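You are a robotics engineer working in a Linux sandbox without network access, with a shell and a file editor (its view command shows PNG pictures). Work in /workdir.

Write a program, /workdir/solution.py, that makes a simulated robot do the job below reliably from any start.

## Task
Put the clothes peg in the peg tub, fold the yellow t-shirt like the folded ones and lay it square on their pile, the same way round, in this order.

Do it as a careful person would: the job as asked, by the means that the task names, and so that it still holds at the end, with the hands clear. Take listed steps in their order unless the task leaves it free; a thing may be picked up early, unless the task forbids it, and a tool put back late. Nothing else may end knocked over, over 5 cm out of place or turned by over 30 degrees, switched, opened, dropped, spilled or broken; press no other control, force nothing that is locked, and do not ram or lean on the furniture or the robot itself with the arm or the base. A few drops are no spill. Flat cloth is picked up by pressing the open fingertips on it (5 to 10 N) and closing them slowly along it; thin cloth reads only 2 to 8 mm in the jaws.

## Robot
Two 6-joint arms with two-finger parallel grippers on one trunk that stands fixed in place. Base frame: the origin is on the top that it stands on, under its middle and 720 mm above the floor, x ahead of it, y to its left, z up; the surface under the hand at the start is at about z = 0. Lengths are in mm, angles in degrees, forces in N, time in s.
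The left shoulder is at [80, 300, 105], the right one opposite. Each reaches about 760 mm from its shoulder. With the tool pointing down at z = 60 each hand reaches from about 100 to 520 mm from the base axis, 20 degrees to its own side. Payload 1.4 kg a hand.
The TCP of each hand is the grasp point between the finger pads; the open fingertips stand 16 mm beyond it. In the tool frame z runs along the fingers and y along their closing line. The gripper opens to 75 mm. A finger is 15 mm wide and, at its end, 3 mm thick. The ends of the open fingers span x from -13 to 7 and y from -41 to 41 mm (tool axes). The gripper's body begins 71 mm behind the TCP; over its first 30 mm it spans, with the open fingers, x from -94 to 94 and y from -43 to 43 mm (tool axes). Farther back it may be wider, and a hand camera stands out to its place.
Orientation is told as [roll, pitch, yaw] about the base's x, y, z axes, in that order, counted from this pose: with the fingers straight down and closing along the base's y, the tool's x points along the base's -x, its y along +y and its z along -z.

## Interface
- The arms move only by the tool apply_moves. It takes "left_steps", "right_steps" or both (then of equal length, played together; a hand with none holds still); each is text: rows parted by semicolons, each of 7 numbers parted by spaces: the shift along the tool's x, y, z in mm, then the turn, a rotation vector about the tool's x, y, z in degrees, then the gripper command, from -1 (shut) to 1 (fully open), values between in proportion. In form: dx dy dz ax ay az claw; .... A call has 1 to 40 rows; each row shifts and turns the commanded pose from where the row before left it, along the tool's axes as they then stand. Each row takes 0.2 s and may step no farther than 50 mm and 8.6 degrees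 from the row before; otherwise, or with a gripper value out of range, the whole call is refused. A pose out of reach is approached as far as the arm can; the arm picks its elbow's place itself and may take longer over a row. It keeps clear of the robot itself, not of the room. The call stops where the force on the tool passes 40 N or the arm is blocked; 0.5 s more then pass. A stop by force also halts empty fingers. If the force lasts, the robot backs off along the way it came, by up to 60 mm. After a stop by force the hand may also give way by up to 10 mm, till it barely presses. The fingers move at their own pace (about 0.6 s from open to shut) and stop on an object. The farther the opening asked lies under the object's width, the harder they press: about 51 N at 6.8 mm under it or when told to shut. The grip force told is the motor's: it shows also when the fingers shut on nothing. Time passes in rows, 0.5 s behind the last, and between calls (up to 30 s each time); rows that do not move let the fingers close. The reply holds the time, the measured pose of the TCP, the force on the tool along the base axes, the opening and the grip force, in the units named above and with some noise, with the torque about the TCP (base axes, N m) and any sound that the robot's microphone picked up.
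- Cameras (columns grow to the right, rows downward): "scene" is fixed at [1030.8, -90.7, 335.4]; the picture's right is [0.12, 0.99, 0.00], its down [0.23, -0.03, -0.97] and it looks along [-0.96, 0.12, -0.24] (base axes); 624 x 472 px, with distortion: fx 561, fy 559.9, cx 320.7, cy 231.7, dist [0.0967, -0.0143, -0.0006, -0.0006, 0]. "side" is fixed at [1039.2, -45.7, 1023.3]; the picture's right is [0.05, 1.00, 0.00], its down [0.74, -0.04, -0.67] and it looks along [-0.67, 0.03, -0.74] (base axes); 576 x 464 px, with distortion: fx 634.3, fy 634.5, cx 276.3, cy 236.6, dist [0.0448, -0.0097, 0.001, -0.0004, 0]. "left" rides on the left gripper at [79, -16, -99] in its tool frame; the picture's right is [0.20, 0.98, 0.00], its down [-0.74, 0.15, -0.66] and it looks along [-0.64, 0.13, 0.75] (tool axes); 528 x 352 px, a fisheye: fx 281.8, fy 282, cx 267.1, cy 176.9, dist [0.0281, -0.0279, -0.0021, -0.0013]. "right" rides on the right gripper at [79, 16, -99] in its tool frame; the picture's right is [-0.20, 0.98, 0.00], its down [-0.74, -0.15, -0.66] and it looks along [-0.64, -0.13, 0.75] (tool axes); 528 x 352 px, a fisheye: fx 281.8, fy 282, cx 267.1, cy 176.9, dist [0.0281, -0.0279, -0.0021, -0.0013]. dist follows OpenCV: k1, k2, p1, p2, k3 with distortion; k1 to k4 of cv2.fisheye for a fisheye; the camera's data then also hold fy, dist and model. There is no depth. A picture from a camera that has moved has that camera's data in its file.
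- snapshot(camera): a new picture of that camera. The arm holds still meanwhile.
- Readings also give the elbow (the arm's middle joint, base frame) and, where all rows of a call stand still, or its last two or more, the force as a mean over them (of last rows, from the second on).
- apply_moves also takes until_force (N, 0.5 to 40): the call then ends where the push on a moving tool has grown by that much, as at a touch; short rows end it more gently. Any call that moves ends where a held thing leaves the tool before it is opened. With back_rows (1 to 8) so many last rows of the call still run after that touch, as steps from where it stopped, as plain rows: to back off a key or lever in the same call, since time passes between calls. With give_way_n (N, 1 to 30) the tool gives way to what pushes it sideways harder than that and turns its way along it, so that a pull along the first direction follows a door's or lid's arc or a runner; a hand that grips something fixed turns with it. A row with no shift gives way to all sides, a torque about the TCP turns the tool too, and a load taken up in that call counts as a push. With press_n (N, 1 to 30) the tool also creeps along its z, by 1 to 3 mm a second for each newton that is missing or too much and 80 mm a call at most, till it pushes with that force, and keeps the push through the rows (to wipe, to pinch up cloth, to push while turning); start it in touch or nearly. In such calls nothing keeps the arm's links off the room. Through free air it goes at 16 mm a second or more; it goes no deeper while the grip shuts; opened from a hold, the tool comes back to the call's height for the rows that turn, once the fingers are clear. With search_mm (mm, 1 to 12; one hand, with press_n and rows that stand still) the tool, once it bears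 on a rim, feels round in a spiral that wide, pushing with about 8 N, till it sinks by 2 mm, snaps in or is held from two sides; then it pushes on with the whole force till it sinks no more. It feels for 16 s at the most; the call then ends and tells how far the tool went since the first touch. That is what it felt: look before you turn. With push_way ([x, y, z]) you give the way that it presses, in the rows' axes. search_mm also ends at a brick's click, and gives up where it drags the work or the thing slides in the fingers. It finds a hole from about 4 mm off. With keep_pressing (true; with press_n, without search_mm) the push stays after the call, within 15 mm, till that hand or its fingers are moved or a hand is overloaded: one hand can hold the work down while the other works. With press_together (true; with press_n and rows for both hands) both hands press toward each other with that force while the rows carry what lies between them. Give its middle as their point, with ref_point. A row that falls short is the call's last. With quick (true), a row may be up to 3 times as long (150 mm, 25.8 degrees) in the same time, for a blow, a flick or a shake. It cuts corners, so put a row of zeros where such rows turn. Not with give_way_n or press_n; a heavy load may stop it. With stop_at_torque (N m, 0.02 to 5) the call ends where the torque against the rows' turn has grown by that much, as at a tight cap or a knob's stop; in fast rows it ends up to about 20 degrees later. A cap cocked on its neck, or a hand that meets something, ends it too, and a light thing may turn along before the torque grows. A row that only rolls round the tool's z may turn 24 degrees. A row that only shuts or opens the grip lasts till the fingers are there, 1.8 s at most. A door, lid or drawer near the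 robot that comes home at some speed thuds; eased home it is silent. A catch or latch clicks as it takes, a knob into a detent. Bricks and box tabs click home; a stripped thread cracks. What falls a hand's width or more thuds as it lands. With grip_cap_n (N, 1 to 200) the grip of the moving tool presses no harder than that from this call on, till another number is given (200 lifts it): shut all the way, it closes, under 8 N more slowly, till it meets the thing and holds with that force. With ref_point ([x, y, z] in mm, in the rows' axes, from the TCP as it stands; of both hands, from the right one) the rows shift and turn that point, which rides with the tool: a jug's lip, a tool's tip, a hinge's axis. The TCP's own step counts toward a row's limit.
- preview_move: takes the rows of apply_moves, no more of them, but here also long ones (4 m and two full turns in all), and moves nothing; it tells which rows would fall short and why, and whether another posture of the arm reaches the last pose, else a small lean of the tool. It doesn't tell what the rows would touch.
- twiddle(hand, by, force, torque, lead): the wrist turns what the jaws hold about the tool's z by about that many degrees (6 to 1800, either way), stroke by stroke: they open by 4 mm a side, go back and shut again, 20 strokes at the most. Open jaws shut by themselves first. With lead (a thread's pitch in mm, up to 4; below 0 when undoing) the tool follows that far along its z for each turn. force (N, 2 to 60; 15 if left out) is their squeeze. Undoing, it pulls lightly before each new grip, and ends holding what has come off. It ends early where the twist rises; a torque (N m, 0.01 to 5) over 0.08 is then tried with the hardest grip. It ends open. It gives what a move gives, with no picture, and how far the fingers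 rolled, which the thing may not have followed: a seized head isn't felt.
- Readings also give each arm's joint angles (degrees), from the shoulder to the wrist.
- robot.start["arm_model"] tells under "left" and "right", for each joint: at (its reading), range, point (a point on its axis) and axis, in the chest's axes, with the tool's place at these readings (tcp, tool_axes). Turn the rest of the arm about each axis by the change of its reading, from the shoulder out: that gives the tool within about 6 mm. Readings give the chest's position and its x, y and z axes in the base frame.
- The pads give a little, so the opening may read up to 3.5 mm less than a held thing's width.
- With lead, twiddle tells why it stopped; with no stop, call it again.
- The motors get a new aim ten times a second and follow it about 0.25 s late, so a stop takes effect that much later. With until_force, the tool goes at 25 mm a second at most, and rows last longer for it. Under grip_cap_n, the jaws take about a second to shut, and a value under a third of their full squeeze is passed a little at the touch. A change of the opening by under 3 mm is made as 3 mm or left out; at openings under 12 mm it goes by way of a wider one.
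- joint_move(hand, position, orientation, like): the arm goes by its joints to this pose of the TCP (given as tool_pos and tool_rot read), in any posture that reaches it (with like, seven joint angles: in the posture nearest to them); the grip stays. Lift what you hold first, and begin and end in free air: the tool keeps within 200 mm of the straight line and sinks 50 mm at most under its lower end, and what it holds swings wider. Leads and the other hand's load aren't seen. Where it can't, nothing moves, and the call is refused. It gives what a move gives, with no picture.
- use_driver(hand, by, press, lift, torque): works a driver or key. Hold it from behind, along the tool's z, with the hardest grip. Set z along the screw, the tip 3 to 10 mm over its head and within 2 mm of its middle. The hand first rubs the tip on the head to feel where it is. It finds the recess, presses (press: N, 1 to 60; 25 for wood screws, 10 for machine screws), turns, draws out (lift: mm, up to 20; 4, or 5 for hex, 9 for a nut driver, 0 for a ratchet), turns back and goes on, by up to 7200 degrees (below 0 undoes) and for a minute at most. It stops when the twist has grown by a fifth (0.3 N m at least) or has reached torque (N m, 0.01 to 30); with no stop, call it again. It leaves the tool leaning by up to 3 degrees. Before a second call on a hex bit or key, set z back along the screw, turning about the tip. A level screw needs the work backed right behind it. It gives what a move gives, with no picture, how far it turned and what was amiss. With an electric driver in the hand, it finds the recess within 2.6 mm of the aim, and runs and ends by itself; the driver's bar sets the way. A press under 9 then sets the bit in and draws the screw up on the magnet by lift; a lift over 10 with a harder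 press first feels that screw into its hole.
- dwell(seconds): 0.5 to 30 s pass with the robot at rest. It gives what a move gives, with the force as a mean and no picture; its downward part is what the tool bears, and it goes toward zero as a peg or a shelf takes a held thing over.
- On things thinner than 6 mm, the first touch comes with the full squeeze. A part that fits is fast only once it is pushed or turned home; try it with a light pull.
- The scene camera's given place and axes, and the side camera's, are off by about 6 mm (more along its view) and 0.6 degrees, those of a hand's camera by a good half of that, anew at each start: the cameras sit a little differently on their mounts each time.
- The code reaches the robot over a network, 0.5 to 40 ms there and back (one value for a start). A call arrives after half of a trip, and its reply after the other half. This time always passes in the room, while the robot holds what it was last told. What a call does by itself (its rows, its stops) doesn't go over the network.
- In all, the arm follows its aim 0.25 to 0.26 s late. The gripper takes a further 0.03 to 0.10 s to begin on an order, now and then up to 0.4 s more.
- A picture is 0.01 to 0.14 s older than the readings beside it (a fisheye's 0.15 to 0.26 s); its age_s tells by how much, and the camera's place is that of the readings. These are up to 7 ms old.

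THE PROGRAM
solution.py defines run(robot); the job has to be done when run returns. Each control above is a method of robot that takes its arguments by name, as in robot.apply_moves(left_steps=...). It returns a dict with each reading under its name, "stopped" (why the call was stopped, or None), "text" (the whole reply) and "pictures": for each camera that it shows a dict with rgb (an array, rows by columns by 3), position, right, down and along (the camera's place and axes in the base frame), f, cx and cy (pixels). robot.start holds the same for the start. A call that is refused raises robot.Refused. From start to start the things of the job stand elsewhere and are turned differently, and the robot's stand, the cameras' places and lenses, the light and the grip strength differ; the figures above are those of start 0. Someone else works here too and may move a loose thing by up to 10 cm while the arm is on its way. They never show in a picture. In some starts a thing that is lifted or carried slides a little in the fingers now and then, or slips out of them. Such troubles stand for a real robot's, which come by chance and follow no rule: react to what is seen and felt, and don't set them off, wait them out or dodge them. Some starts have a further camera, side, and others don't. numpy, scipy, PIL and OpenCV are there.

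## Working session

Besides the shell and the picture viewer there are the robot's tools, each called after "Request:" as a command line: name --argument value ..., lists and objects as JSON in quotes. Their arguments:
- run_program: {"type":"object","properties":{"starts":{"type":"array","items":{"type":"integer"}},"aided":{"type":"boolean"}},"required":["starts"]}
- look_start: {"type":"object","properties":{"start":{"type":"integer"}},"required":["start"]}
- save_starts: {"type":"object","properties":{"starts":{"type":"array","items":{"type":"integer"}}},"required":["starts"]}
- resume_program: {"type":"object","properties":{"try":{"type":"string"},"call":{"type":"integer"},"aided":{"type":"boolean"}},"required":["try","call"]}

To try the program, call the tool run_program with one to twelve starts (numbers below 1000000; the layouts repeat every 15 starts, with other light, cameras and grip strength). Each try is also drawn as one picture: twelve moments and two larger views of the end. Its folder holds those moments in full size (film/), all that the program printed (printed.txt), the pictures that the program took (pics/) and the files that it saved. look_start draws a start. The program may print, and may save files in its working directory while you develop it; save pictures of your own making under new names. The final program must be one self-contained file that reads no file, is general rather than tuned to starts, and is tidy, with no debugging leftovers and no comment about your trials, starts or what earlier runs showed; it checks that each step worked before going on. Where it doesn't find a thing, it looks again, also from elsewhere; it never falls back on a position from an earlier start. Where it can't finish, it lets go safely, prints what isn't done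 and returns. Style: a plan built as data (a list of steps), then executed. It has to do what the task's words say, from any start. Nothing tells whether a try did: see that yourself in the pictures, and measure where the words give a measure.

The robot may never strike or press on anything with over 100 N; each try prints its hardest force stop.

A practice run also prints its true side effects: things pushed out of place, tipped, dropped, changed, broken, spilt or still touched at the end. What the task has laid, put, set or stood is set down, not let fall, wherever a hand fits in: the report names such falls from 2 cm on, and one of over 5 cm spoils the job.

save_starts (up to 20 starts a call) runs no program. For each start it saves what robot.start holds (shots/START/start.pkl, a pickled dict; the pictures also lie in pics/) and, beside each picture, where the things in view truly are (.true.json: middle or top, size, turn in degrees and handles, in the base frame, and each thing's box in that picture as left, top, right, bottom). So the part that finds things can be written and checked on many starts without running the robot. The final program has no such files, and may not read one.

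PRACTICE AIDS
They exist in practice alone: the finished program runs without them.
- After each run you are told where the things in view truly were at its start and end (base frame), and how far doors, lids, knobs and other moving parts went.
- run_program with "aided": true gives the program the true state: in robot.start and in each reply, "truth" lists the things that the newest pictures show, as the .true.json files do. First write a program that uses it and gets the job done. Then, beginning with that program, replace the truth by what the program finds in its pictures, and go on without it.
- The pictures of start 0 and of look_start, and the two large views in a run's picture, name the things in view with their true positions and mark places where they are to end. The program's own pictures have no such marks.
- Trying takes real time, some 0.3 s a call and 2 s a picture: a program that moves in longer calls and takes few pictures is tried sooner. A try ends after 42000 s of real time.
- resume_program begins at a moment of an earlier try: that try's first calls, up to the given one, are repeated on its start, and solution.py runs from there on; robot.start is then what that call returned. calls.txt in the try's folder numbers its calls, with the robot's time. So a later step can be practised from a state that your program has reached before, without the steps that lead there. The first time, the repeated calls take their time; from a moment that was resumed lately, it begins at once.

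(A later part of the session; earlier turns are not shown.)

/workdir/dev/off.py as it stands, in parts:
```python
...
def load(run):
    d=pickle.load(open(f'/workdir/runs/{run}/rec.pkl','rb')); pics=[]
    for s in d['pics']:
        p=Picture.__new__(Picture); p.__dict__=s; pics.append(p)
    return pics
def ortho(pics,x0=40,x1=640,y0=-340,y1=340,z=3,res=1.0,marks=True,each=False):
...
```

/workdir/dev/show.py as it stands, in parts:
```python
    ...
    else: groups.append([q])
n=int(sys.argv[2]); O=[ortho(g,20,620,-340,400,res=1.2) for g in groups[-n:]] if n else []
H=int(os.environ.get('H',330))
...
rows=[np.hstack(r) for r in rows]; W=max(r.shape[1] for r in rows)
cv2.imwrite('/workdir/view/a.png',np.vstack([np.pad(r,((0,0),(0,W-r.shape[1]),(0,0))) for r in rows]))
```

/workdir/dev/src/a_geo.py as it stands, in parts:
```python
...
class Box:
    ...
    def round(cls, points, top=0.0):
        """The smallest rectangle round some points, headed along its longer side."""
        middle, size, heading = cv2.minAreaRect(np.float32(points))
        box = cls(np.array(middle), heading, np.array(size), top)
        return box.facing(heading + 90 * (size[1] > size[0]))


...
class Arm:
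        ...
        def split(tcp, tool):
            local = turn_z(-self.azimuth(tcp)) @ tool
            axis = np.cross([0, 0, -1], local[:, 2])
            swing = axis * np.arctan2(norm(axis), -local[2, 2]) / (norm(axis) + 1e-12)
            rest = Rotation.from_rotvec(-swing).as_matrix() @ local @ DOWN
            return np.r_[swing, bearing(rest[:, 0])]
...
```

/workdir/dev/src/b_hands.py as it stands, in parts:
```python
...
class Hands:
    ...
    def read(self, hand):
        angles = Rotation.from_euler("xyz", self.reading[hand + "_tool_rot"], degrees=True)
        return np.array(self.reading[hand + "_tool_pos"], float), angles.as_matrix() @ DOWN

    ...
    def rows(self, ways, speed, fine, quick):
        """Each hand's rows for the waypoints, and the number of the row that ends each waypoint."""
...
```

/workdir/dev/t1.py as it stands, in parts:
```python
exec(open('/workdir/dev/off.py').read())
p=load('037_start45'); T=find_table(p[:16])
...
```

Request:
run_program --starts '[45,46,47,51,52,54,55,59]' --aided true

```text
start 45: the program ran to its end; ended at 121 s after 113 calls; force stops 0; side effects: none; picture: runs/038_start45/film.png
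truly, at the start (base frame, mm): clothes peg middle [438.0, -93.0, 9.0], turned 17.0 degrees; tub top [285.0, -222.0, 4.0], turned 76.0 degrees; yellow t-shirt middle [300.0, 235.0, 26.0], its own corners (two of the hem, then the upper outer ends) [[351.0, 266.0, 6.0], [332.0, 216.0, 2.0], [285.0, 267.0, 1.0], [324.0, 91.0, 7.0]], the middle of its top edge [266.0, 191.0, 2.0], 21% lying open; peg tub middle [285.0, -222.0, 25.0], turned 76.0 degrees; price sign middle [363.0, -535.0, 48.0], turned 90.0 degrees; coin plate middle [415.0, -535.0, 38.0], turned 90.0 degrees; parts block middle [383.0, -535.0, 24.0], turned 90.0 degrees; centre rod middle [310.0, -535.0, 70.0], turned 90.0 degrees; chute plate middle [475.0, -535.0, 35.0], turned 90.0 degrees; dosing wheel middle [213.0, -535.0, 21.0], turned 90.0 degrees; folded yellow t-shirt middle [216.0, 572.0, 31.0], turned 102.0 degrees; folded yellow t-shirt middle [222.0, 584.0, 52.0], turned 101.0 degrees; folded yellow t-shirt middle [220.0, 579.0, 10.0], turned 99.0 degrees; coin box middle [392.0, -661.0, 51.0], turned 105.0 degrees; domed lid middle [248.0, -665.0, 24.0], turned 90.0 degrees
truly, at the end (base frame, mm): clothes peg middle [473.0, -288.0, 13.0], turned -1.0 degrees; tub top [477.0, -290.0, 4.0], turned 90.0 degrees; yellow t-shirt middle [209.0, -29.0, 9.0], its own corners (two of the hem, then the upper outer ends) [[470.0, 12.0, 2.0], [306.0, -221.0, 2.0], [87.0, -164.0, 16.0], [184.0, 257.0, 10.0]], the middle of its top edge [90.0, 27.0, 2.0], 65% lying open; peg tub middle [477.0, -290.0, 25.0], turned 90.0 degrees; centre rod middle [310.0, -535.0, 70.0], turned 90.0 degrees; price sign middle [363.0, -535.0, 48.0], turned 90.0 degrees

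start 46: the program ran to its end; ended at 101 s after 95 calls; force stops 0; side effects: none; picture: runs/038_start46/film.png
truly, at the start (base frame, mm): clothes peg middle [396.0, -100.0, 9.0], turned 107.0 degrees; tub top [283.0, -115.0, 4.0], turned -83.0 degrees; yellow t-shirt middle [275.0, 207.0, 26.0], its own corners (two of the hem, then the upper outer ends) [[329.0, 232.0, 6.0], [304.0, 184.0, 2.0], [264.0, 240.0, 1.0], [281.0, 61.0, 7.0]], the middle of its top edge [236.0, 167.0, 2.0], 20% lying open; peg tub middle [283.0, -115.0, 25.0], turned -83.0 degrees; folded yellow t-shirt middle [253.0, 509.0, 31.0], turned 116.0 degrees; folded yellow t-shirt middle [256.0, 515.0, 52.0], turned 115.0 degrees; folded yellow t-shirt middle [255.0, 517.0, 10.0], turned 113.0 degrees; chute plate middle [425.0, -585.0, 35.0], turned 90.0 degrees; coin plate middle [365.0, -585.0, 38.0], turned 90.0 degrees; price sign middle [313.0, -585.0, 48.0], turned 90.0 degrees; parts block middle [333.0, -585.0, 24.0], turned 90.0 degrees; centre rod middle [260.0, -585.0, 70.0], turned 90.0 degrees; dosing wheel middle [163.0, -585.0, 21.0], turned 90.0 degrees; coin box middle [342.0, -711.0, 51.0], turned 105.0 degrees
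truly, at the end (base frame, mm): clothes peg middle [416.0, -351.0, 13.0], turned -4.0 degrees; tub top [417.0, -350.0, 4.0], turned -90.0 degrees; yellow t-shirt middle [429.0, 22.0, 12.0], its own corners (two of the hem, then the upper outer ends) [[343.0, 27.0, 2.0], [404.0, -199.0, 16.0], [449.0, -67.0, 66.0], [432.0, 305.0, 8.0]], the middle of its top edge [512.0, 63.0, -18.0], 46% lying open; peg tub middle [417.0, -350.0, 25.0], turned -90.0 degrees; folded yellow t-shirt middle [256.0, 515.0, 52.0], turned 115.0 degrees; folded yellow t-shirt middle [253.0, 509.0, 31.0], turned 116.0 degrees

start 47: the program ran to its end; ended at 101 s after 95 calls; force stops 0; side effects: none; picture: runs/038_start47/film.png
truly, at the start (base frame, mm): clothes peg middle [441.0, -139.0, 9.0], turned -84.0 degrees; tub top [193.0, -6.0, 4.0], turned 173.0 degrees; yellow t-shirt middle [290.0, 246.0, 26.0], its own corners (two of the hem, then the upper outer ends) [[342.0, 276.0, 6.0], [322.0, 226.0, 2.0], [276.0, 278.0, 1.0], [310.0, 102.0, 7.0]], the middle of its top edge [255.0, 203.0, 2.0], 20% lying open; price sign middle [363.0, -535.0, 48.0], turned 90.0 degrees; coin plate middle [415.0, -535.0, 38.0], turned 90.0 degrees; parts block middle [383.0, -535.0, 24.0], turned 90.0 degrees; chute plate middle [475.0, -535.0, 35.0], turned 90.0 degrees; centre rod middle [310.0, -535.0, 70.0], turned 90.0 degrees; folded yellow t-shirt middle [237.0, 533.0, 52.0], turned 70.0 degrees; folded yellow t-shirt middle [232.0, 532.0, 31.0], turned 71.0 degrees; folded yellow t-shirt middle [239.0, 534.0, 10.0], turned 68.0 degrees; dosing wheel middle [213.0, -535.0, 21.0], turned 90.0 degrees; peg tub middle [193.0, -6.0, 25.0], turned 173.0 degrees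; coin box middle [392.0, -661.0, 51.0], turned 105.0 degrees; domed lid middle [248.0, -665.0, 24.0], turned 90.0 degrees
truly, at the end (base frame, mm): clothes peg middle [481.0, -288.0, 13.0], turned -90.0 degrees; tub top [478.0, -291.0, 4.0], turned 180.0 degrees; yellow t-shirt middle [455.0, 37.0, 9.0], its own corners (two of the hem, then the upper outer ends) [[373.0, 59.0, 2.0], [394.0, -178.0, 10.0], [557.0, -141.0, 28.0], [424.0, 324.0, 14.0]], the middle of its top edge [553.0, 92.0, -1.0], 54% lying open; peg tub middle [478.0, -291.0, 25.0], turned 180.0 degrees; centre rod middle [310.0, -535.0, 70.0], turned 90.0 degrees; price sign middle [363.0, -535.0, 48.0], turned 90.0 degrees
truly, parts that move: window handle turns from 0 (shut) to 90 (open) degrees: 0 at the start, 0 to 0 on the way, 0 at the end

start 51: the program ran to its end; ended at 121 s after 111 calls; force stops 0; side effects: none; picture: runs/038_start51/film.png
truly, at the start (base frame, mm): clothes peg middle [397.0, -127.0, 9.0], turned 177.0 degrees; yellow t-shirt middle [302.0, 233.0, 26.0], its own corners (two of the hem, then the upper outer ends) [[361.0, 239.0, 6.0], [322.0, 202.0, 2.0], [302.0, 268.0, 1.0], [260.0, 93.0, 7.0]], the middle of its top edge [252.0, 208.0, 2.0], 20% lying open; price sign middle [363.0, -535.0, 48.0], turned 90.0 degrees; coin plate middle [415.0, -535.0, 38.0], turned 90.0 degrees; folded yellow t-shirt middle [315.0, 529.0, 52.0], turned 81.0 degrees; folded yellow t-shirt middle [311.0, 531.0, 31.0], turned 82.0 degrees; parts block middle [383.0, -535.0, 24.0], turned 90.0 degrees; centre rod middle [310.0, -535.0, 70.0], turned 90.0 degrees; chute plate middle [475.0, -535.0, 35.0], turned 90.0 degrees; folded yellow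 t-shirt middle [317.0, 538.0, 10.0], turned 80.0 degrees; dosing wheel middle [213.0, -535.0, 21.0], turned 90.0 degrees; peg tub middle [140.0, -86.0, 25.0], turned 65.0 degrees; coin box middle [392.0, -661.0, 51.0], turned 105.0 degrees; domed lid middle [248.0, -665.0, 24.0], turned 90.0 degrees
truly, at the end (base frame, mm): clothes peg middle [484.0, -283.0, 13.0], turned -91.0 degrees; tub top [483.0, -283.0, 4.0], turned 89.0 degrees; yellow t-shirt middle [290.0, -5.0, 4.0], its own corners (two of the hem, then the upper outer ends) [[542.0, 154.0, 8.0], [541.0, -181.0, 1.0], [189.0, -261.0, 2.0], [187.0, 214.0, 9.0]], the middle of its top edge [69.0, -6.0, 2.0], 97% lying open; peg tub middle [483.0, -283.0, 25.0], turned 89.0 degrees; centre rod middle [310.0, -535.0, 70.0], turned 90.0 degrees; folded yellow t-shirt middle [315.0, 529.0, 52.0], turned 81.0 degrees; price sign middle [363.0, -535.0, 48.0], turned 90.0 degrees; folded yellow t-shirt middle [311.0, 531.0, 31.0], turned 82.0 degrees
truly, parts that move: window handle turns from 0 (shut) to 90 (open) degrees: 0 at the start, 0 to 0 on the way, 0 at the end

start 52: the program ran to its end; ended at 131 s after 120 calls; force stops 0; side effects: none; picture: runs/038_start52/film.png
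truly, at the start (base frame, mm): clothes peg middle [348.0, -465.0, 9.0], turned -73.0 degrees; tub top [266.0, -316.0, 4.0], turned 75.0 degrees; yellow t-shirt middle [206.0, -28.0, 26.0], its own corners (two of the hem, then the upper outer ends) [[264.0, -13.0, 6.0], [231.0, -56.0, 2.0], [201.0, 6.0, 1.0], [188.0, -173.0, 7.0]], the middle of its top edge [161.0, -61.0, 2.0], 20% lying open; folded yellow t-shirt middle [285.0, 341.0, 52.0], turned 65.0 degrees; folded yellow t-shirt middle [280.0, 337.0, 31.0], turned 66.0 degrees; folded yellow t-shirt middle [287.0, 339.0, 10.0], turned 64.0 degrees; centre rod middle [260.0, -785.0, 70.0], turned 90.0 degrees; dosing wheel middle [163.0, -785.0, 21.0], turned 90.0 degrees; price sign middle [313.0, -785.0, 48.0], turned 90.0 degrees; parts block middle [333.0, -785.0, 24.0], turned 90.0 degrees; coin plate middle [365.0, -785.0, 38.0], turned 90.0 degrees; chute plate middle [425.0, -785.0, 35.0], turned 90.0 degrees; domed lid middle [198.0, -915.0, 24.0], turned 90.0 degrees; peg tub middle [266.0, -316.0, 25.0], turned 75.0 degrees; coin box middle [342.0, -911.0, 51.0], turned 105.0 degrees
truly, at the end (base frame, mm): clothes peg middle [417.0, -539.0, 13.0], turned 2.0 degrees; tub top [417.0, -541.0, 4.0], turned 90.0 degrees; yellow t-shirt middle [301.0, -12.0, 7.0], its own corners (two of the hem, then the upper outer ends) [[151.0, 5.0, 1.0], [177.0, -240.0, 2.0], [508.0, -149.0, -39.0], [307.0, 98.0, 1.0]], the middle of its top edge [466.0, 99.0, 19.0], 73% lying open; folded yellow t-shirt middle [285.0, 341.0, 52.0], turned 65.0 degrees; folded yellow t-shirt middle [280.0, 337.0, 31.0], turned 66.0 degrees; folded yellow t-shirt middle [287.0, 339.0, 10.0], turned 64.0 degrees
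truly, parts that move: window handle turns from 0 (shut) to 90 (open) degrees: 0 at the start, 0 to 0 on the way, 0 at the end

start 54: the program ran to its end; ended at 120 s after 112 calls; force stops 0; side effects: none; picture: runs/038_start54/film.png
truly, at the start (base frame, mm): clothes peg middle [426.0, -77.0, 9.0], turned 175.0 degrees; tub top [290.0, -122.0, 4.0], turned 69.0 degrees; yellow t-shirt middle [203.0, 168.0, 26.0], its own corners (two of the hem, then the upper outer ends) [[249.0, 207.0, 6.0], [238.0, 154.0, 2.0], [184.0, 197.0, 1.0], [248.0, 29.0, 7.0]], the middle of its top edge [176.0, 120.0, 2.0], 20% lying open; peg tub middle [290.0, -122.0, 25.0], turned 69.0 degrees; price sign middle [363.0, -535.0, 48.0], turned 90.0 degrees; coin plate middle [415.0, -535.0, 38.0], turned 90.0 degrees; parts block middle [383.0, -535.0, 24.0], turned 90.0 degrees; chute plate middle [475.0, -535.0, 35.0], turned 90.0 degrees; centre rod middle [310.0, -535.0, 70.0], turned 90.0 degrees; dosing wheel middle [213.0, -535.0, 21.0], turned 90.0 degrees; folded yellow t-shirt middle [295.0, 644.0, 31.0], turned 75.0 degrees; folded yellow t-shirt middle [301.0, 643.0, 52.0], turned 73.0 degrees; folded yellow t-shirt middle [302.0, 647.0, 10.0], turned 72.0 degrees; coin box middle [392.0, -661.0, 51.0], turned 105.0 degrees; domed lid middle [248.0, -665.0, 24.0], turned 90.0 degrees
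truly, at the end (base frame, mm): clothes peg middle [475.0, -290.0, 13.0], turned -89.0 degrees; tub top [475.0, -287.0, 4.0], turned 90.0 degrees; yellow t-shirt middle [281.0, 57.0, 9.0], its own corners (two of the hem, then the upper outer ends) [[193.0, -7.0, 7.0], [204.0, -159.0, 2.0], [516.0, -74.0, 14.0], [249.0, 207.0, 1.0]], the middle of its top edge [425.0, 195.0, 2.0], 74% lying open; peg tub middle [475.0, -287.0, 25.0], turned 90.0 degrees; centre rod middle [310.0, -535.0, 70.0], turned 90.0 degrees; price sign middle [363.0, -535.0, 48.0], turned 90.0 degrees; coin plate middle [415.0, -535.0, 38.0], turned 90.0 degrees
truly, parts that move: window handle turns from 0 (shut) to 90 (open) degrees: 0 at the start, 0 to 0 on the way, 0 at the end

start 55: the program ran to its end; ended at 113 s after 103 calls; force stops 0; side effects: st tee is still touched; picture: runs/038_start55/film.png
truly, at the start (base frame, mm): clothes peg middle [374.0, -14.0, 9.0], turned 114.0 degrees; tub top [228.0, -201.0, 4.0], turned 34.0 degrees; yellow t-shirt middle [216.0, 217.0, 26.0], its own corners (two of the hem, then the upper outer ends) [[264.0, 251.0, 6.0], [249.0, 200.0, 2.0], [199.0, 247.0, 1.0], [250.0, 75.0, 7.0]], the middle of its top edge [185.0, 170.0, 2.0], 20% lying open; peg tub middle [228.0, -201.0, 25.0], turned 34.0 degrees; chute plate middle [375.0, -535.0, 35.0], turned 90.0 degrees; coin plate middle [315.0, -535.0, 38.0], turned 90.0 degrees; parts block middle [283.0, -535.0, 24.0], turned 90.0 degrees; price sign middle [263.0, -535.0, 48.0], turned 90.0 degrees; centre rod middle [210.0, -535.0, 70.0], turned 90.0 degrees; dosing wheel middle [113.0, -535.0, 21.0], turned 90.0 degrees; coin box middle [292.0, -661.0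, 51.0], turned 105.0 degrees; folded yellow t-shirt middle [173.0, 626.0, 31.0], turned 88.0 degrees; folded yellow t-shirt middle [177.0, 630.0, 52.0], turned 87.0 degrees; folded yellow t-shirt middle [179.0, 634.0, 10.0], turned 86.0 degrees
truly, at the end (base frame, mm): clothes peg middle [372.0, -294.0, 13.0], turned 1.0 degrees; tub top [372.0, -296.0, 4.0], turned -1.0 degrees; yellow t-shirt middle [398.0, 40.0, 7.0], its own corners (two of the hem, then the upper outer ends) [[355.0, 56.0, 1.0], [413.0, -212.0, 12.0], [373.0, -158.0, 29.0], [415.0, 326.0, 16.0]], the middle of its top edge [462.0, 77.0, -44.0], 42% lying open; peg tub middle [372.0, -296.0, 25.0], turned -1.0 degrees; chute plate middle [375.0, -535.0, 35.0], turned 90.0 degrees; coin plate middle [315.0, -535.0, 38.0], turned 90.0 degrees; parts block middle [283.0, -535.0, 24.0], turned 90.0 degrees; price sign middle [263.0, -535.0, 48.0], turned 90.0 degrees; centre rod middle [210.0, -535.0, 70.0], turned 90.0 degrees

start 59: the program ran to its end; ended at 35 s after 41 calls; force stops 0; side effects: none; picture: runs/038_start59/film.png
truly, at the start (base frame, mm): clothes peg middle [390.0, -262.0, 9.0], turned -143.0 degrees; tub top [250.0, -352.0, 4.0], turned -83.0 degrees; yellow t-shirt middle [203.0, -73.0, 26.0], its own corners (two of the hem, then the upper outer ends) [[261.0, -60.0, 6.0], [227.0, -102.0, 2.0], [199.0, -39.0, 1.0], [180.0, -218.0, 7.0]], the middle of its top edge [157.0, -105.0, 2.0], 20% lying open; folded yellow t-shirt middle [323.0, 239.0, 52.0], turned 94.0 degrees; folded yellow t-shirt middle [316.0, 229.0, 31.0], turned 96.0 degrees; folded yellow t-shirt middle [320.0, 238.0, 10.0], turned 93.0 degrees; peg tub middle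 [250.0, -352.0, 25.0], turned -83.0 degrees
truly, at the end (base frame, mm): clothes peg middle [390.0, -262.0, 9.0], turned -143.0 degrees; tub top [250.0, -352.0, 4.0], turned -83.0 degrees; yellow t-shirt middle [203.0, -73.0, 26.0], its own corners (two of the hem, then the upper outer ends) [[261.0, -60.0, 6.0], [227.0, -102.0, 2.0], [199.0, -39.0, 1.0], [180.0, -218.0, 7.0]], the middle of its top edge [157.0, -105.0, 2.0], 20% lying open; folded yellow t-shirt middle [323.0, 239.0, 52.0], turned 94.0 degrees; folded yellow t-shirt middle [316.0, 229.0, 31.0], turned 96.0 degrees; folded yellow t-shirt middle [320.0, 238.0, 10.0], turned 93.0 degrees; peg tub middle [250.0, -352.0, 25.0], turned -83.0 degrees
```

```bash
cd /workdir; for s in 45 46 47 51 52 54 55 59; do echo "#### $s"; grep -E "^fit|Trouble:|^table" runs/038_start$s/log.txt | cut -c1-170; tail -n 12 runs/038_start$s/log.txt | grep -E '^\[' | tail -1 | cut -c1-30; done; cat > dev/rows.py <<'EOF'
# rows.py run starts... : one row per start; env K=last side pictures, N=last orthos
exec(open('/workdir/dev/off.py').read())
run=sys.argv[1]; K=int(os.environ.get('K',4)); N=int(os.environ.get('N',2)); H=int(os.environ.get('H',250)); rows=[]
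X=[int(v) for v in os.environ.get('X','20,620,-340,400').split(',')]
for s in sys.argv[2:]:
    d=f'{run}_start{s}'; p=load(d); F=[f for f in sorted(glob.glob(f'/workdir/runs/{d}/pics/*side.png')) if '/000_' not in f] or [f for f in sorted(glob.glob(f'/workdir/runs/{d}/pics/*scene.png')) if '/000_' not in f]
    ims=[cv2.imread(f) for f in F[-K:]] if K else []
    ims=[i[int(.1*len(i)):int(.92*len(i)),int(.08*i.shape[1]):int(.95*i.shape[1])] for i in ims]
    groups=[]
    for q in p:
        if groups and q.call==groups[-1][-1].call+1: groups[-1].append(q)
        else: groups.append([q])
    ims+=[ortho(g,*X,res=1.2) for g in groups[-N:]] if N else []
    ims=[cv2.resize(i,(int(i.shape[1]*H/i.shape[0]),H),interpolation=cv2.INTER_AREA) for i in ims]
    r=np.hstack(ims); cv2.putText(r,s,(5,20),0,.7,(0,0,255),2); rows.append(r)
C=int(os.environ.get('C',1)); W=max(r.shape[1] for r in rows); rows=[np.pad(r,((0,0),(0,W-r.shape[1]),(0,0))) for r in rows]
while len(rows)%C: rows.append(rows[0]*0)
cv2.imwrite('/workdir/view/a.png',np.vstack([np.hstack(rows[i:i+C]) for i in range(0,len(rows),C)]))
EOF
K=0 N=4 H=240 python3 dev/rows.py 038 45 46 47 51 52 54 55
```

```text
#### 45
table [[544,-358],[534,824]] pile [226,578] 10 [223,204] 63.0 middle 0.0 truth [('[222,584,52]', 11.0)]
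fit [397,42] 15 0.41 False
fit [90,-78] 15 0.35 False
[111 499s 121+2.7] overlook  |
#### 46
table [[486,-416],[486,774]] pile [257,513] 24 [230,219] 52.0 middle 0.0 truth [('[256,515,52]', 25.0)]
fit [522,64] -169 0.39 True
<run_path>.Trouble: no fit
[93 348s 101+1.7] overlook  |l
#### 47
table [[542,-360],[542,834]] pile [235,528] -21 [217,199] 63.0 middle 0.0 truth [('[237,533,52]', -20.0)]
fit [568,92] -164 0.4 True
<run_path>.Trouble: no fit
[93 351s 101+1.7] overlook  |l
#### 51
table [[542,-366],[542,822]] pile [320,523] -10 [224,204] 55.0 middle 0.0 truth [('[315,529,52]', -9.0)]
fit [300,77] -4 0.51 False
fit [72,-3] -1 0.54 False
[109 425s 121+2.5] overlook  |
#### 52
table [[488,-608],[488,584]] pile [286,335] -24 [225,212] 60.0 middle -37.89686741645144 truth [('[285,341,52]', -25.0)]
fit [260,-150] 17 0.31 True
fit [76,-6] 0 0.35 False
[118 502s 131+2.8] overlook  |
#### 54
table [[538,-362],[548,822]] pile [309,639] -17 [228,209] 52.0 middle 0.0 truth [('[301,643,52]', -17.0)]
fit [283,39] 3 0.37 True
fit [435,191] -141 0.41 True
[110 448s 120+2.6] overlook  |
#### 55
table [[440,-365],[450,823]] pile [171,613] -1 [236,197] 10.0 middle 0.0 truth [('[177,630,52]', -3.0)]
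fit [260,35] 6 0.34 True
<run_path>.Trouble: the left hand holds no cloth
#### 59
table [[499,-612],[488,587]] pile [323,239] 1 [224,209] 59.0 middle -97.2073925727635 truth [('[323,239,52]', 4.0)]
<run_path>.Trouble: the peg tub isn't to be seen
[40 55s 35+1.6] view  |r [290,
```

View /workdir/view/a.png

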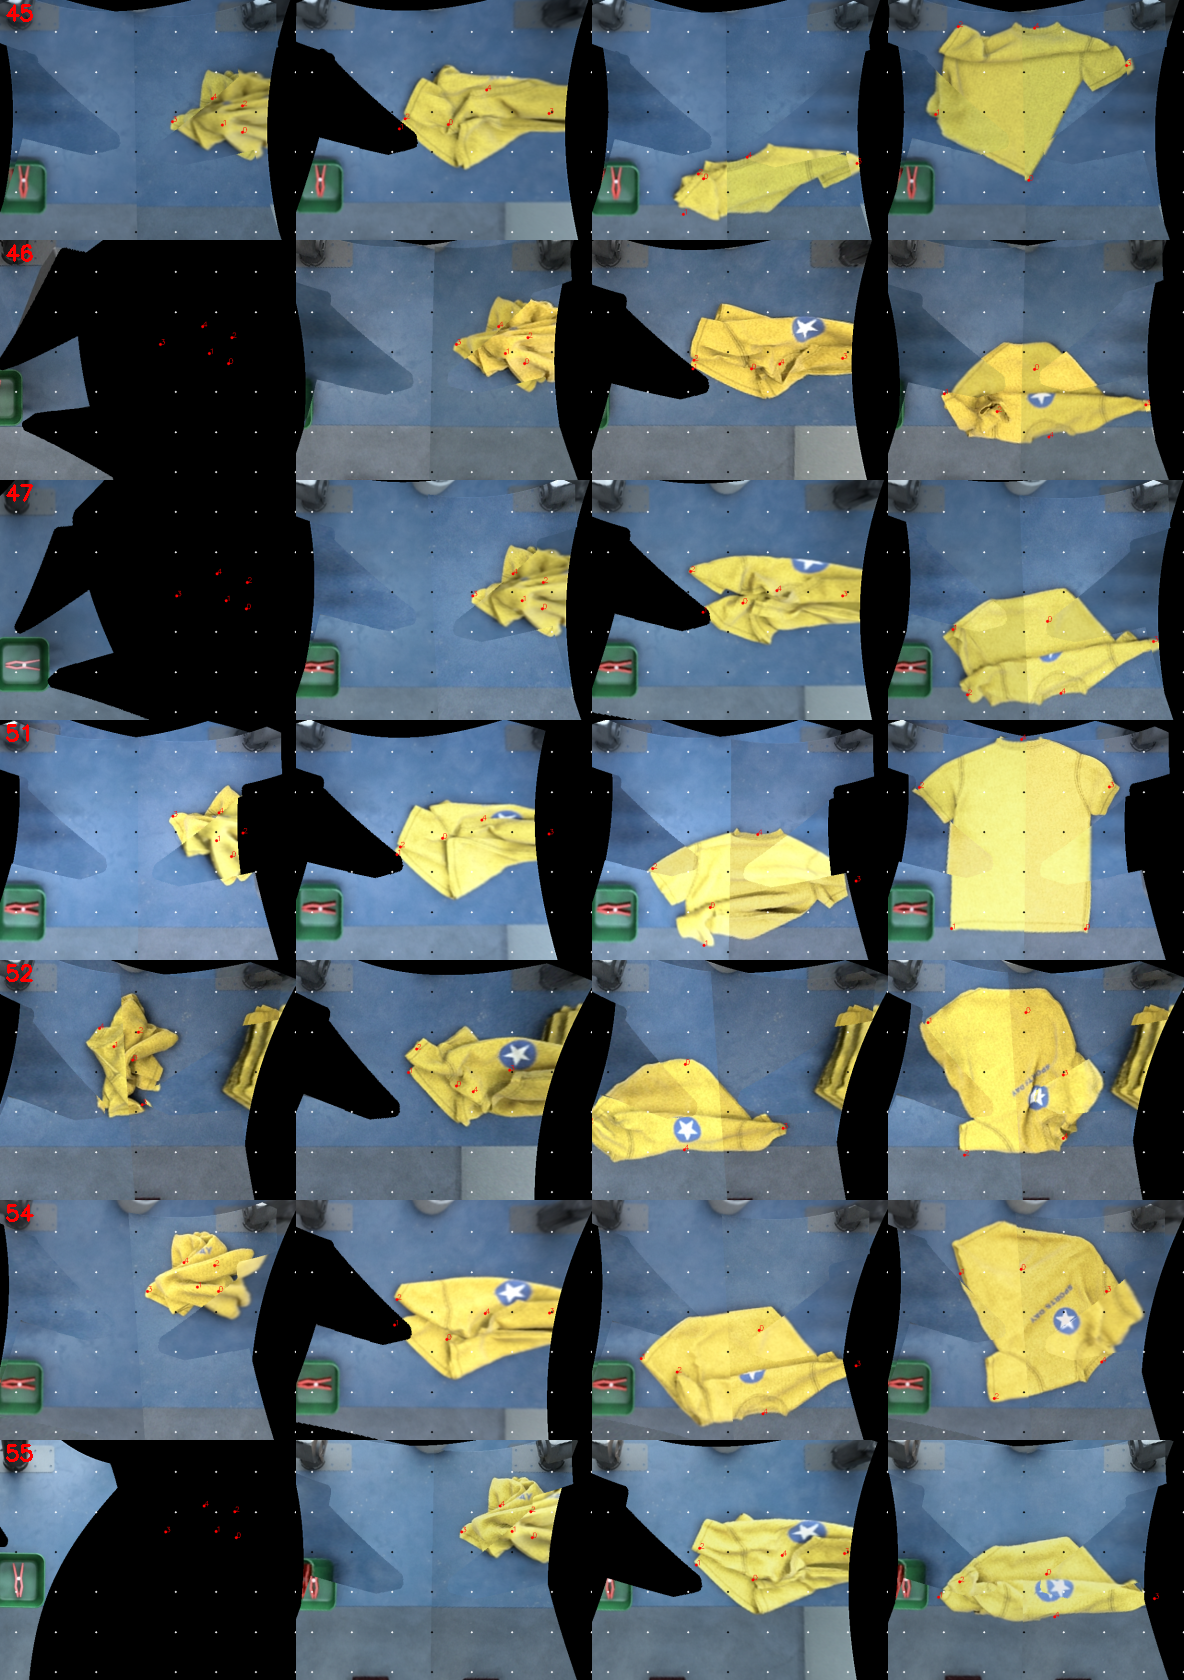

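```bash
cd /workdir; for s in 45 46 47 51 52 54 55; do echo "#### $s"; sed -n '/== second/,/== shoulders/p' runs/038_start$s/log.txt | grep -E "overlook|tauten|op[0-9]\.[0-9] *$" | grep -v lay_by| sed -E 's/ h-?[0-9]+ t[0-9]+ lv-?[0-9]+//g; s/\[[0-9]+ [0-9]+s [0-9.+]+\]//' | cut -c1-200 | sed -n '1,2p;$p'; done; python3 - <<'EOF'
import cv2,glob,numpy as np,re
rows=[]
for s in (45,46,47,51,52,54,55):
    d=f'/workdir/runs/038_start{s}'
    F=[f for f in sorted(glob.glob(d+'/pics/*side.png')) if '/000_' not in f] or [f for f in sorted(glob.glob(d+'/pics/*scene.png')) if '/000_' not in f]
    ims=[cv2.resize(cv2.imread(f),(330,262),interpolation=cv2.INTER_AREA) for f in F[1:7]]
    while len(ims)<6: ims.append(ims[0]*0)
    r=np.hstack(ims); cv2.putText(r,str(s),(5,20),0,.7,(0,0,255),2); rows.append(r)
cv2.imwrite('/workdir/view/a.png',np.vstack(rows))
EOF
```

```text
#### 45
 overlook  |r [339,-194,341] F[-2,2,-6] op75.0 T [[331,41,31],[342,-81,2],[317,-67,7],[304,293,233],[245,137,28]]
 nip  |r [318,-58,2]e[0,-6,2] F[-4,-6,6] op1.8
 tauten  |l [309,229,379]e[-1,-4,-1] F[0,-1,-2] op2.2 |r [308,-290,378]e[-2,6,-2] F[-1,-2,-5] op1.8 T [[361,-76,140],[315,-295,372],[304,-291,377],[299,232,386],[274,-24,290]]
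#### 46
 overlook  |r [348,-193,337] F[-1,0,0] op74.9 T [[342,59,8],[342,-88,2],[320,-85,5],[316,287,225],[330,130,39]]
 nip  |r [290,-73,6]e[-2,-2,6] F[-1,-4,9] op3.8
 tauten  |l [311,223,379]e[1,-6,-1] F[0,2,-5] op2.4 |r [309,-294,378]e[-1,6,-2] F[0,5,-5] op3.5 T [[342,109,26],[301,-222,36],[323,-297,394],[315,222,383],[356,-49,344]]
#### 47
 overlook  |r [338,-193,327] F[0,-1,1] op75.0 T [[328,37,41],[351,-62,2],[248,-93,18],[310,287,229],[297,122,43]]
 nip  |r [246,-78,-3]e[-3,-6,-4] F[-2,-3,4] op4.1
 tauten  |l [309,228,380]e[-1,-6,0] F[2,-1,0] op2.3 |r [309,-291,380]e[-1,5,0] F[0,1,-6] op4.0 T [[348,142,27],[326,-189,23],[309,-291,394],[313,225,384],[360,-39,356]]
#### 51
 overlook  |r [322,-195,334] F[-2,0,-2] op75.1 T [[316,26,32],[356,-88,2],[337,-79,11],[305,293,233],[270,125,25]]
 nip  |r [342,-71,0]e[-1,-5,0] F[-2,-5,8] op1.6
 tauten  |l [309,230,379]e[-1,-3,-1] F[0,-1,-3] op2.4 |r [308,-292,378]e[-2,4,-2] F[1,1,6] op1.6 T [[286,-143,304],[327,-290,392],[322,-139,21],[310,229,380],[318,121,122]]
#### 52
 overlook  |r [359,-224,329] F[0,-1,2] op75.0 T [[335,61,13],[301,-59,2],[242,-38,1],[295,194,300],[349,103,58]]
 nip  |r [262,-49,1]e[-1,-7,1] F[-4,-6,6] op3.1
 tauten  |l [307,49,379]e[-3,-7,-1] F[-3,-3,-3] op2.8 |r [311,-465,375]e[1,9,-5] F[0,5,1] op2.9 T [[312,-57,48],[304,-385,58],[300,-465,350],[289,47,378],[373,-197,298]]
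#### 54
 overlook  |r [352,-195,328] F[0,0,0] op74.9 T [[369,37,16],[333,-94,5],[269,-87,8],[302,294,233],[304,133,29]]
 nip  |r [255,-76,0]e[-3,-8,0] F[-3,-4,8] op3.3
 tauten  |l [311,229,381]e[1,-4,1] F[0,-3,3] op2.3 |r [311,-289,378]e[1,7,-2] F[-1,-1,-9] op2.0 T [[335,150,22],[318,-177,14],[321,-287,394],[301,229,382],[368,-34,347]]
#### 55
 overlook  |r [334,-197,335] F[0,1,1] op75.0 T [[370,62,9],[332,-79,2],[290,-71,1],[304,292,233],[309,136,35]]
 nip  |r [286,-71,1]e[-1,-7,1] F[-1,-3,7] op1.8
 tauten  |l [310,228,379]e[0,-6,-1] F[0,-4,-4] op2.2 |r [309,-289,379]e[-1,7,-1] F[-1,0,-8] op1.5 T [[330,134,27],[315,-197,33],[332,-281,378],[310,230,388],[363,-29,351]]
```

View /workdir/view/a.png

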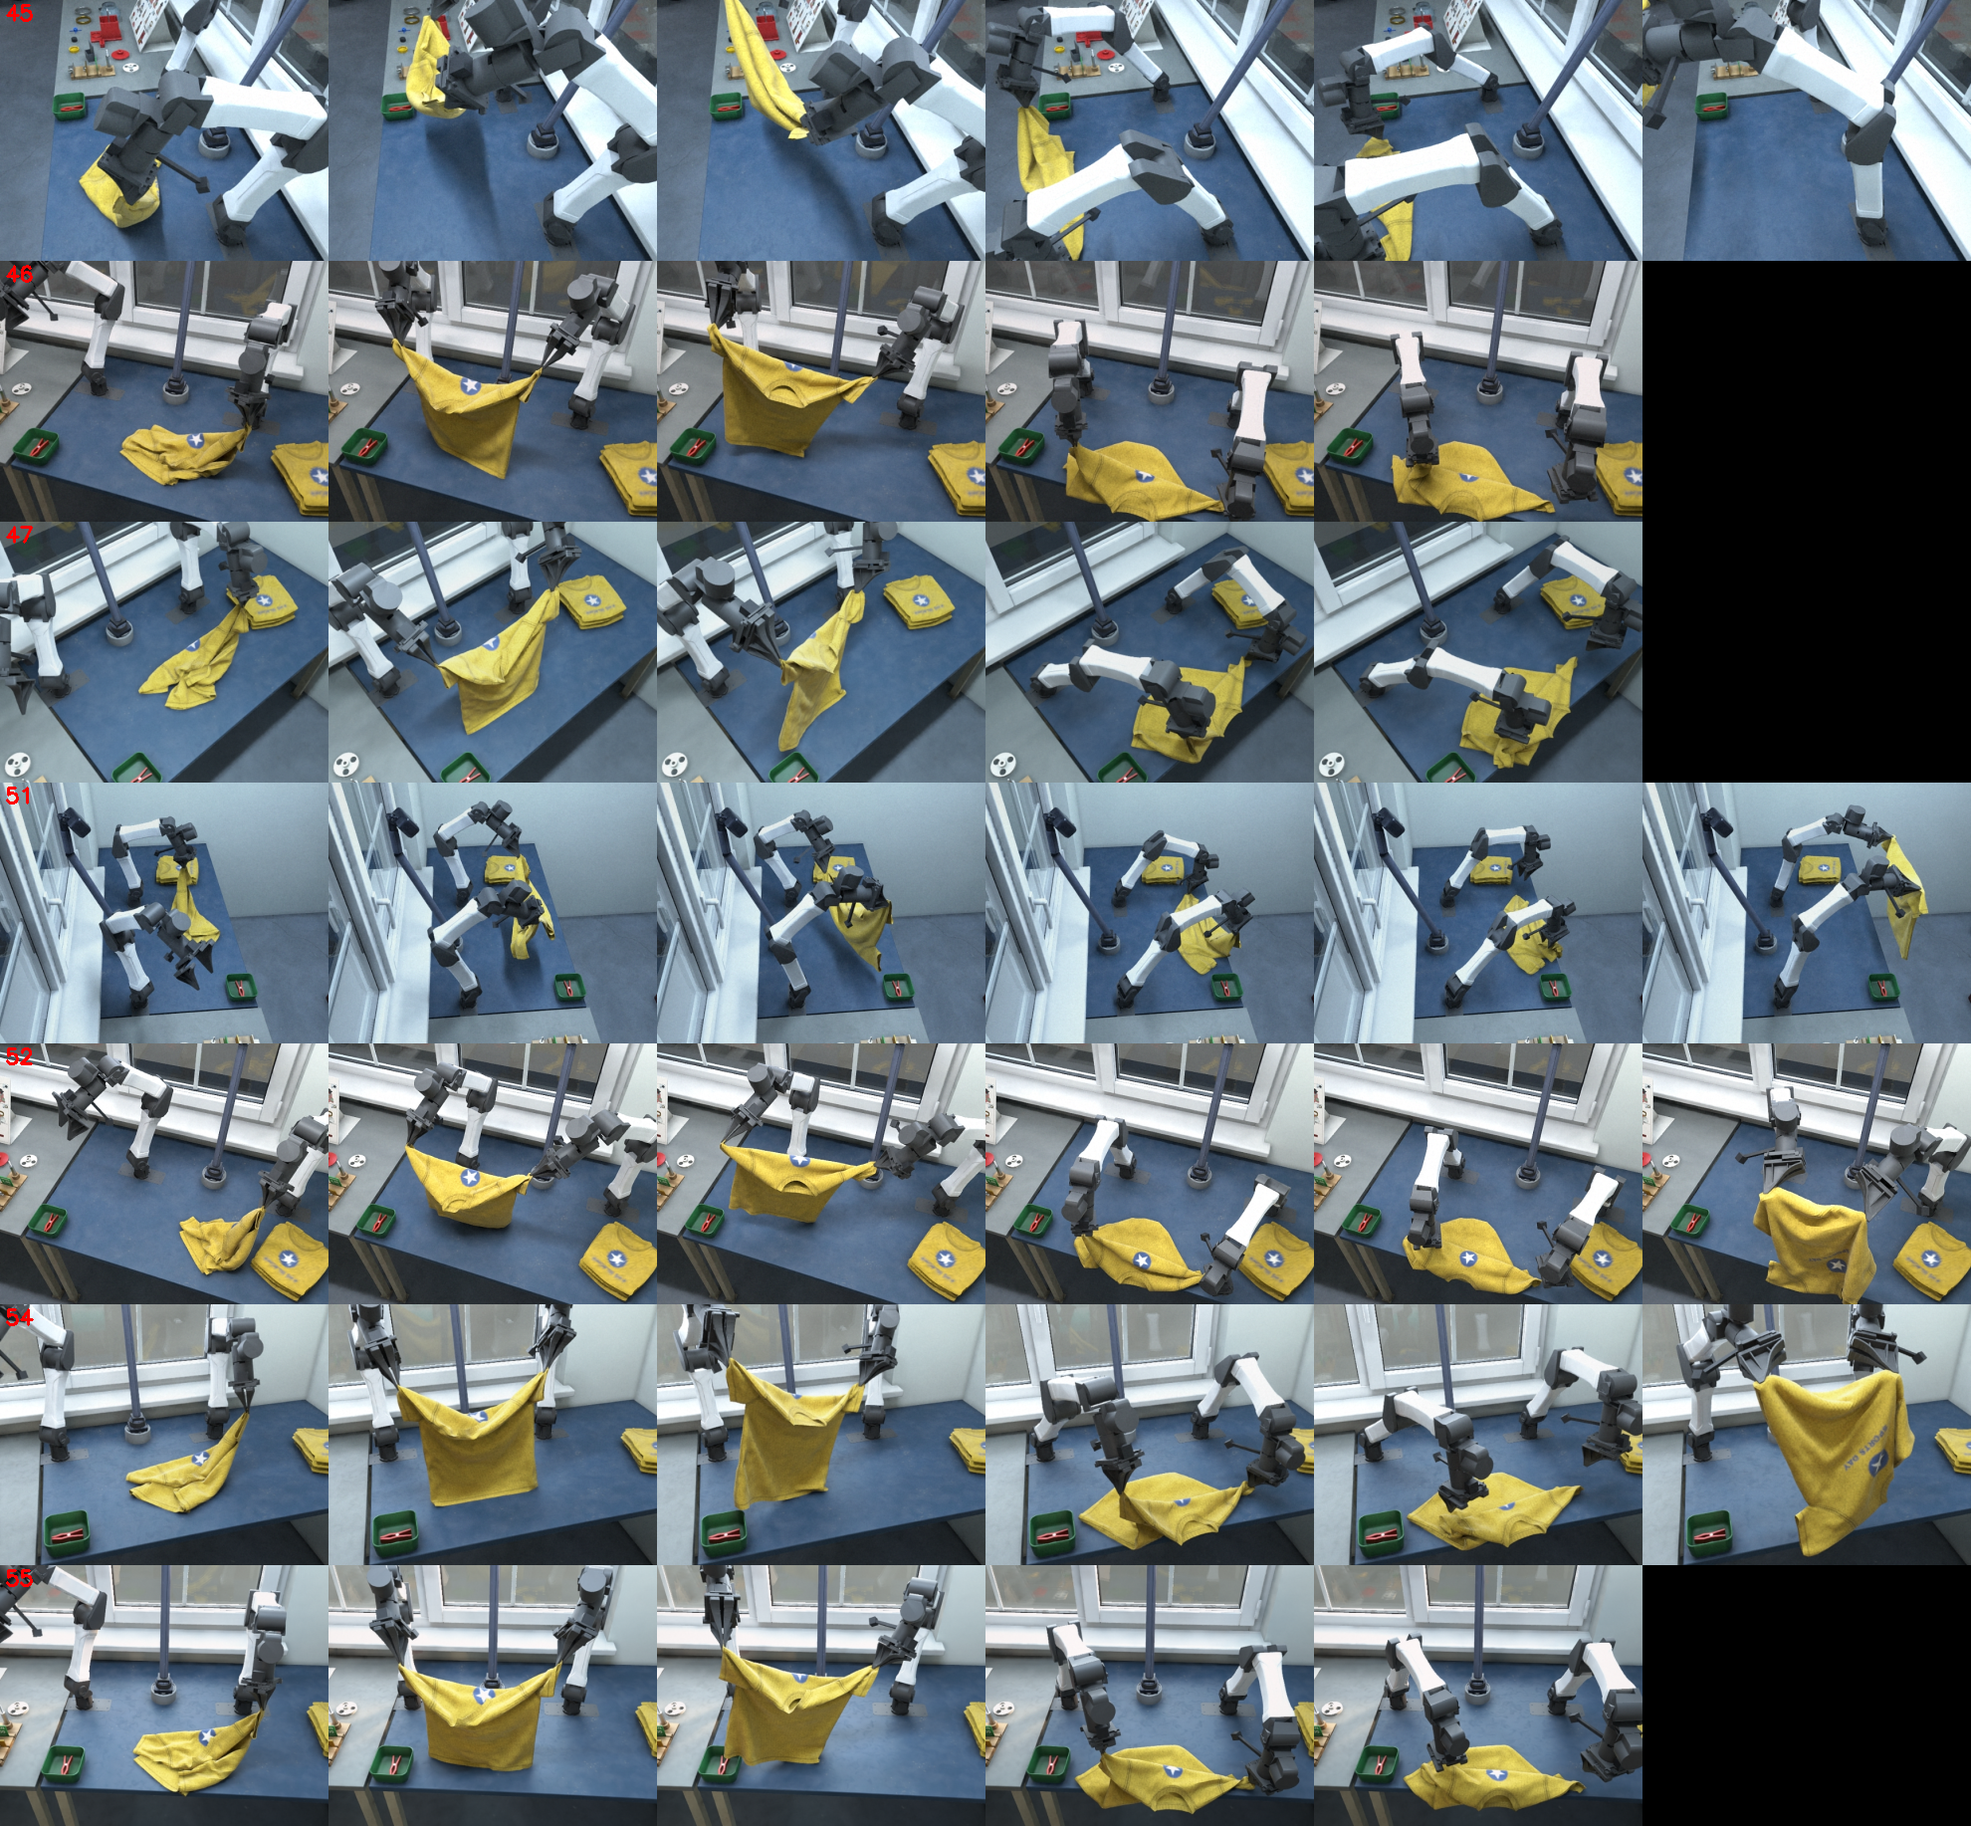

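```bash
cd /workdir; sed -n '/== report/,$p' runs/038_start59/log.txt | sed 's/ T \[\[.*//' | cut -c1-150 | head -9; cat > dev/t1.py <<'EOF'
exec(open('/workdir/dev/off.py').read())
ims=[]
for run,idx in (('038_start59',range(18,22)),('038_start55',(16,17)),('038_start46',(16,17)),('038_start54',(16,17)),('038_start51',(16,17))):
    p=load(run)
    for i in idx:
        q=p[i]; im=q.rgb[...,::-1].copy(); im[~q.free]//=2
        cv2.putText(im,f'{run[-2:]} {q.call} {q.position.round()}',(5,20),0,.6,(255,255,255),2); ims.append(im)
cv2.imwrite('/workdir/view/a.png',np.vstack([np.hstack(ims[i:i+4]) for i in range(0,len(ims),4)]))
EOF
python3 dev/t1.py
```

```text
== report
table [[499,-612],[488,587]] pile [323,239] 1 [224,209] 59.0 middle -97.2073925727635 truth [('[323,239,52]', 4.0)]
== put_peg_in_tub
[31 47s 28+0.8] put_peg_in_tub  |r [343,-189,335] h-97 t63 lv35 F[0,0,1] op75.2
[32 49s 30+2.2] view  |r [236,-341,135] h-156 t26 lv4 F[0,-2,2] op75.2
[34 51s 31+1.3] view  |r [274,-218,301] h-116 t40 lv22 F[0,0,-4] op75.2
[36 52s 33+1.4] view  |r [231,-343,138] h-156 t26 lv4 F[-1,-4,2] op75.2
[38 54s 34+1.2] view  |r [279,-394,304] h-163 t41 lv19 F[0,0,-2] op75.2
[40 55s 35+1.6] view  |r [290,-35,299] h-77 t31 lv18 F[-2,1,-5] op75.2
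```

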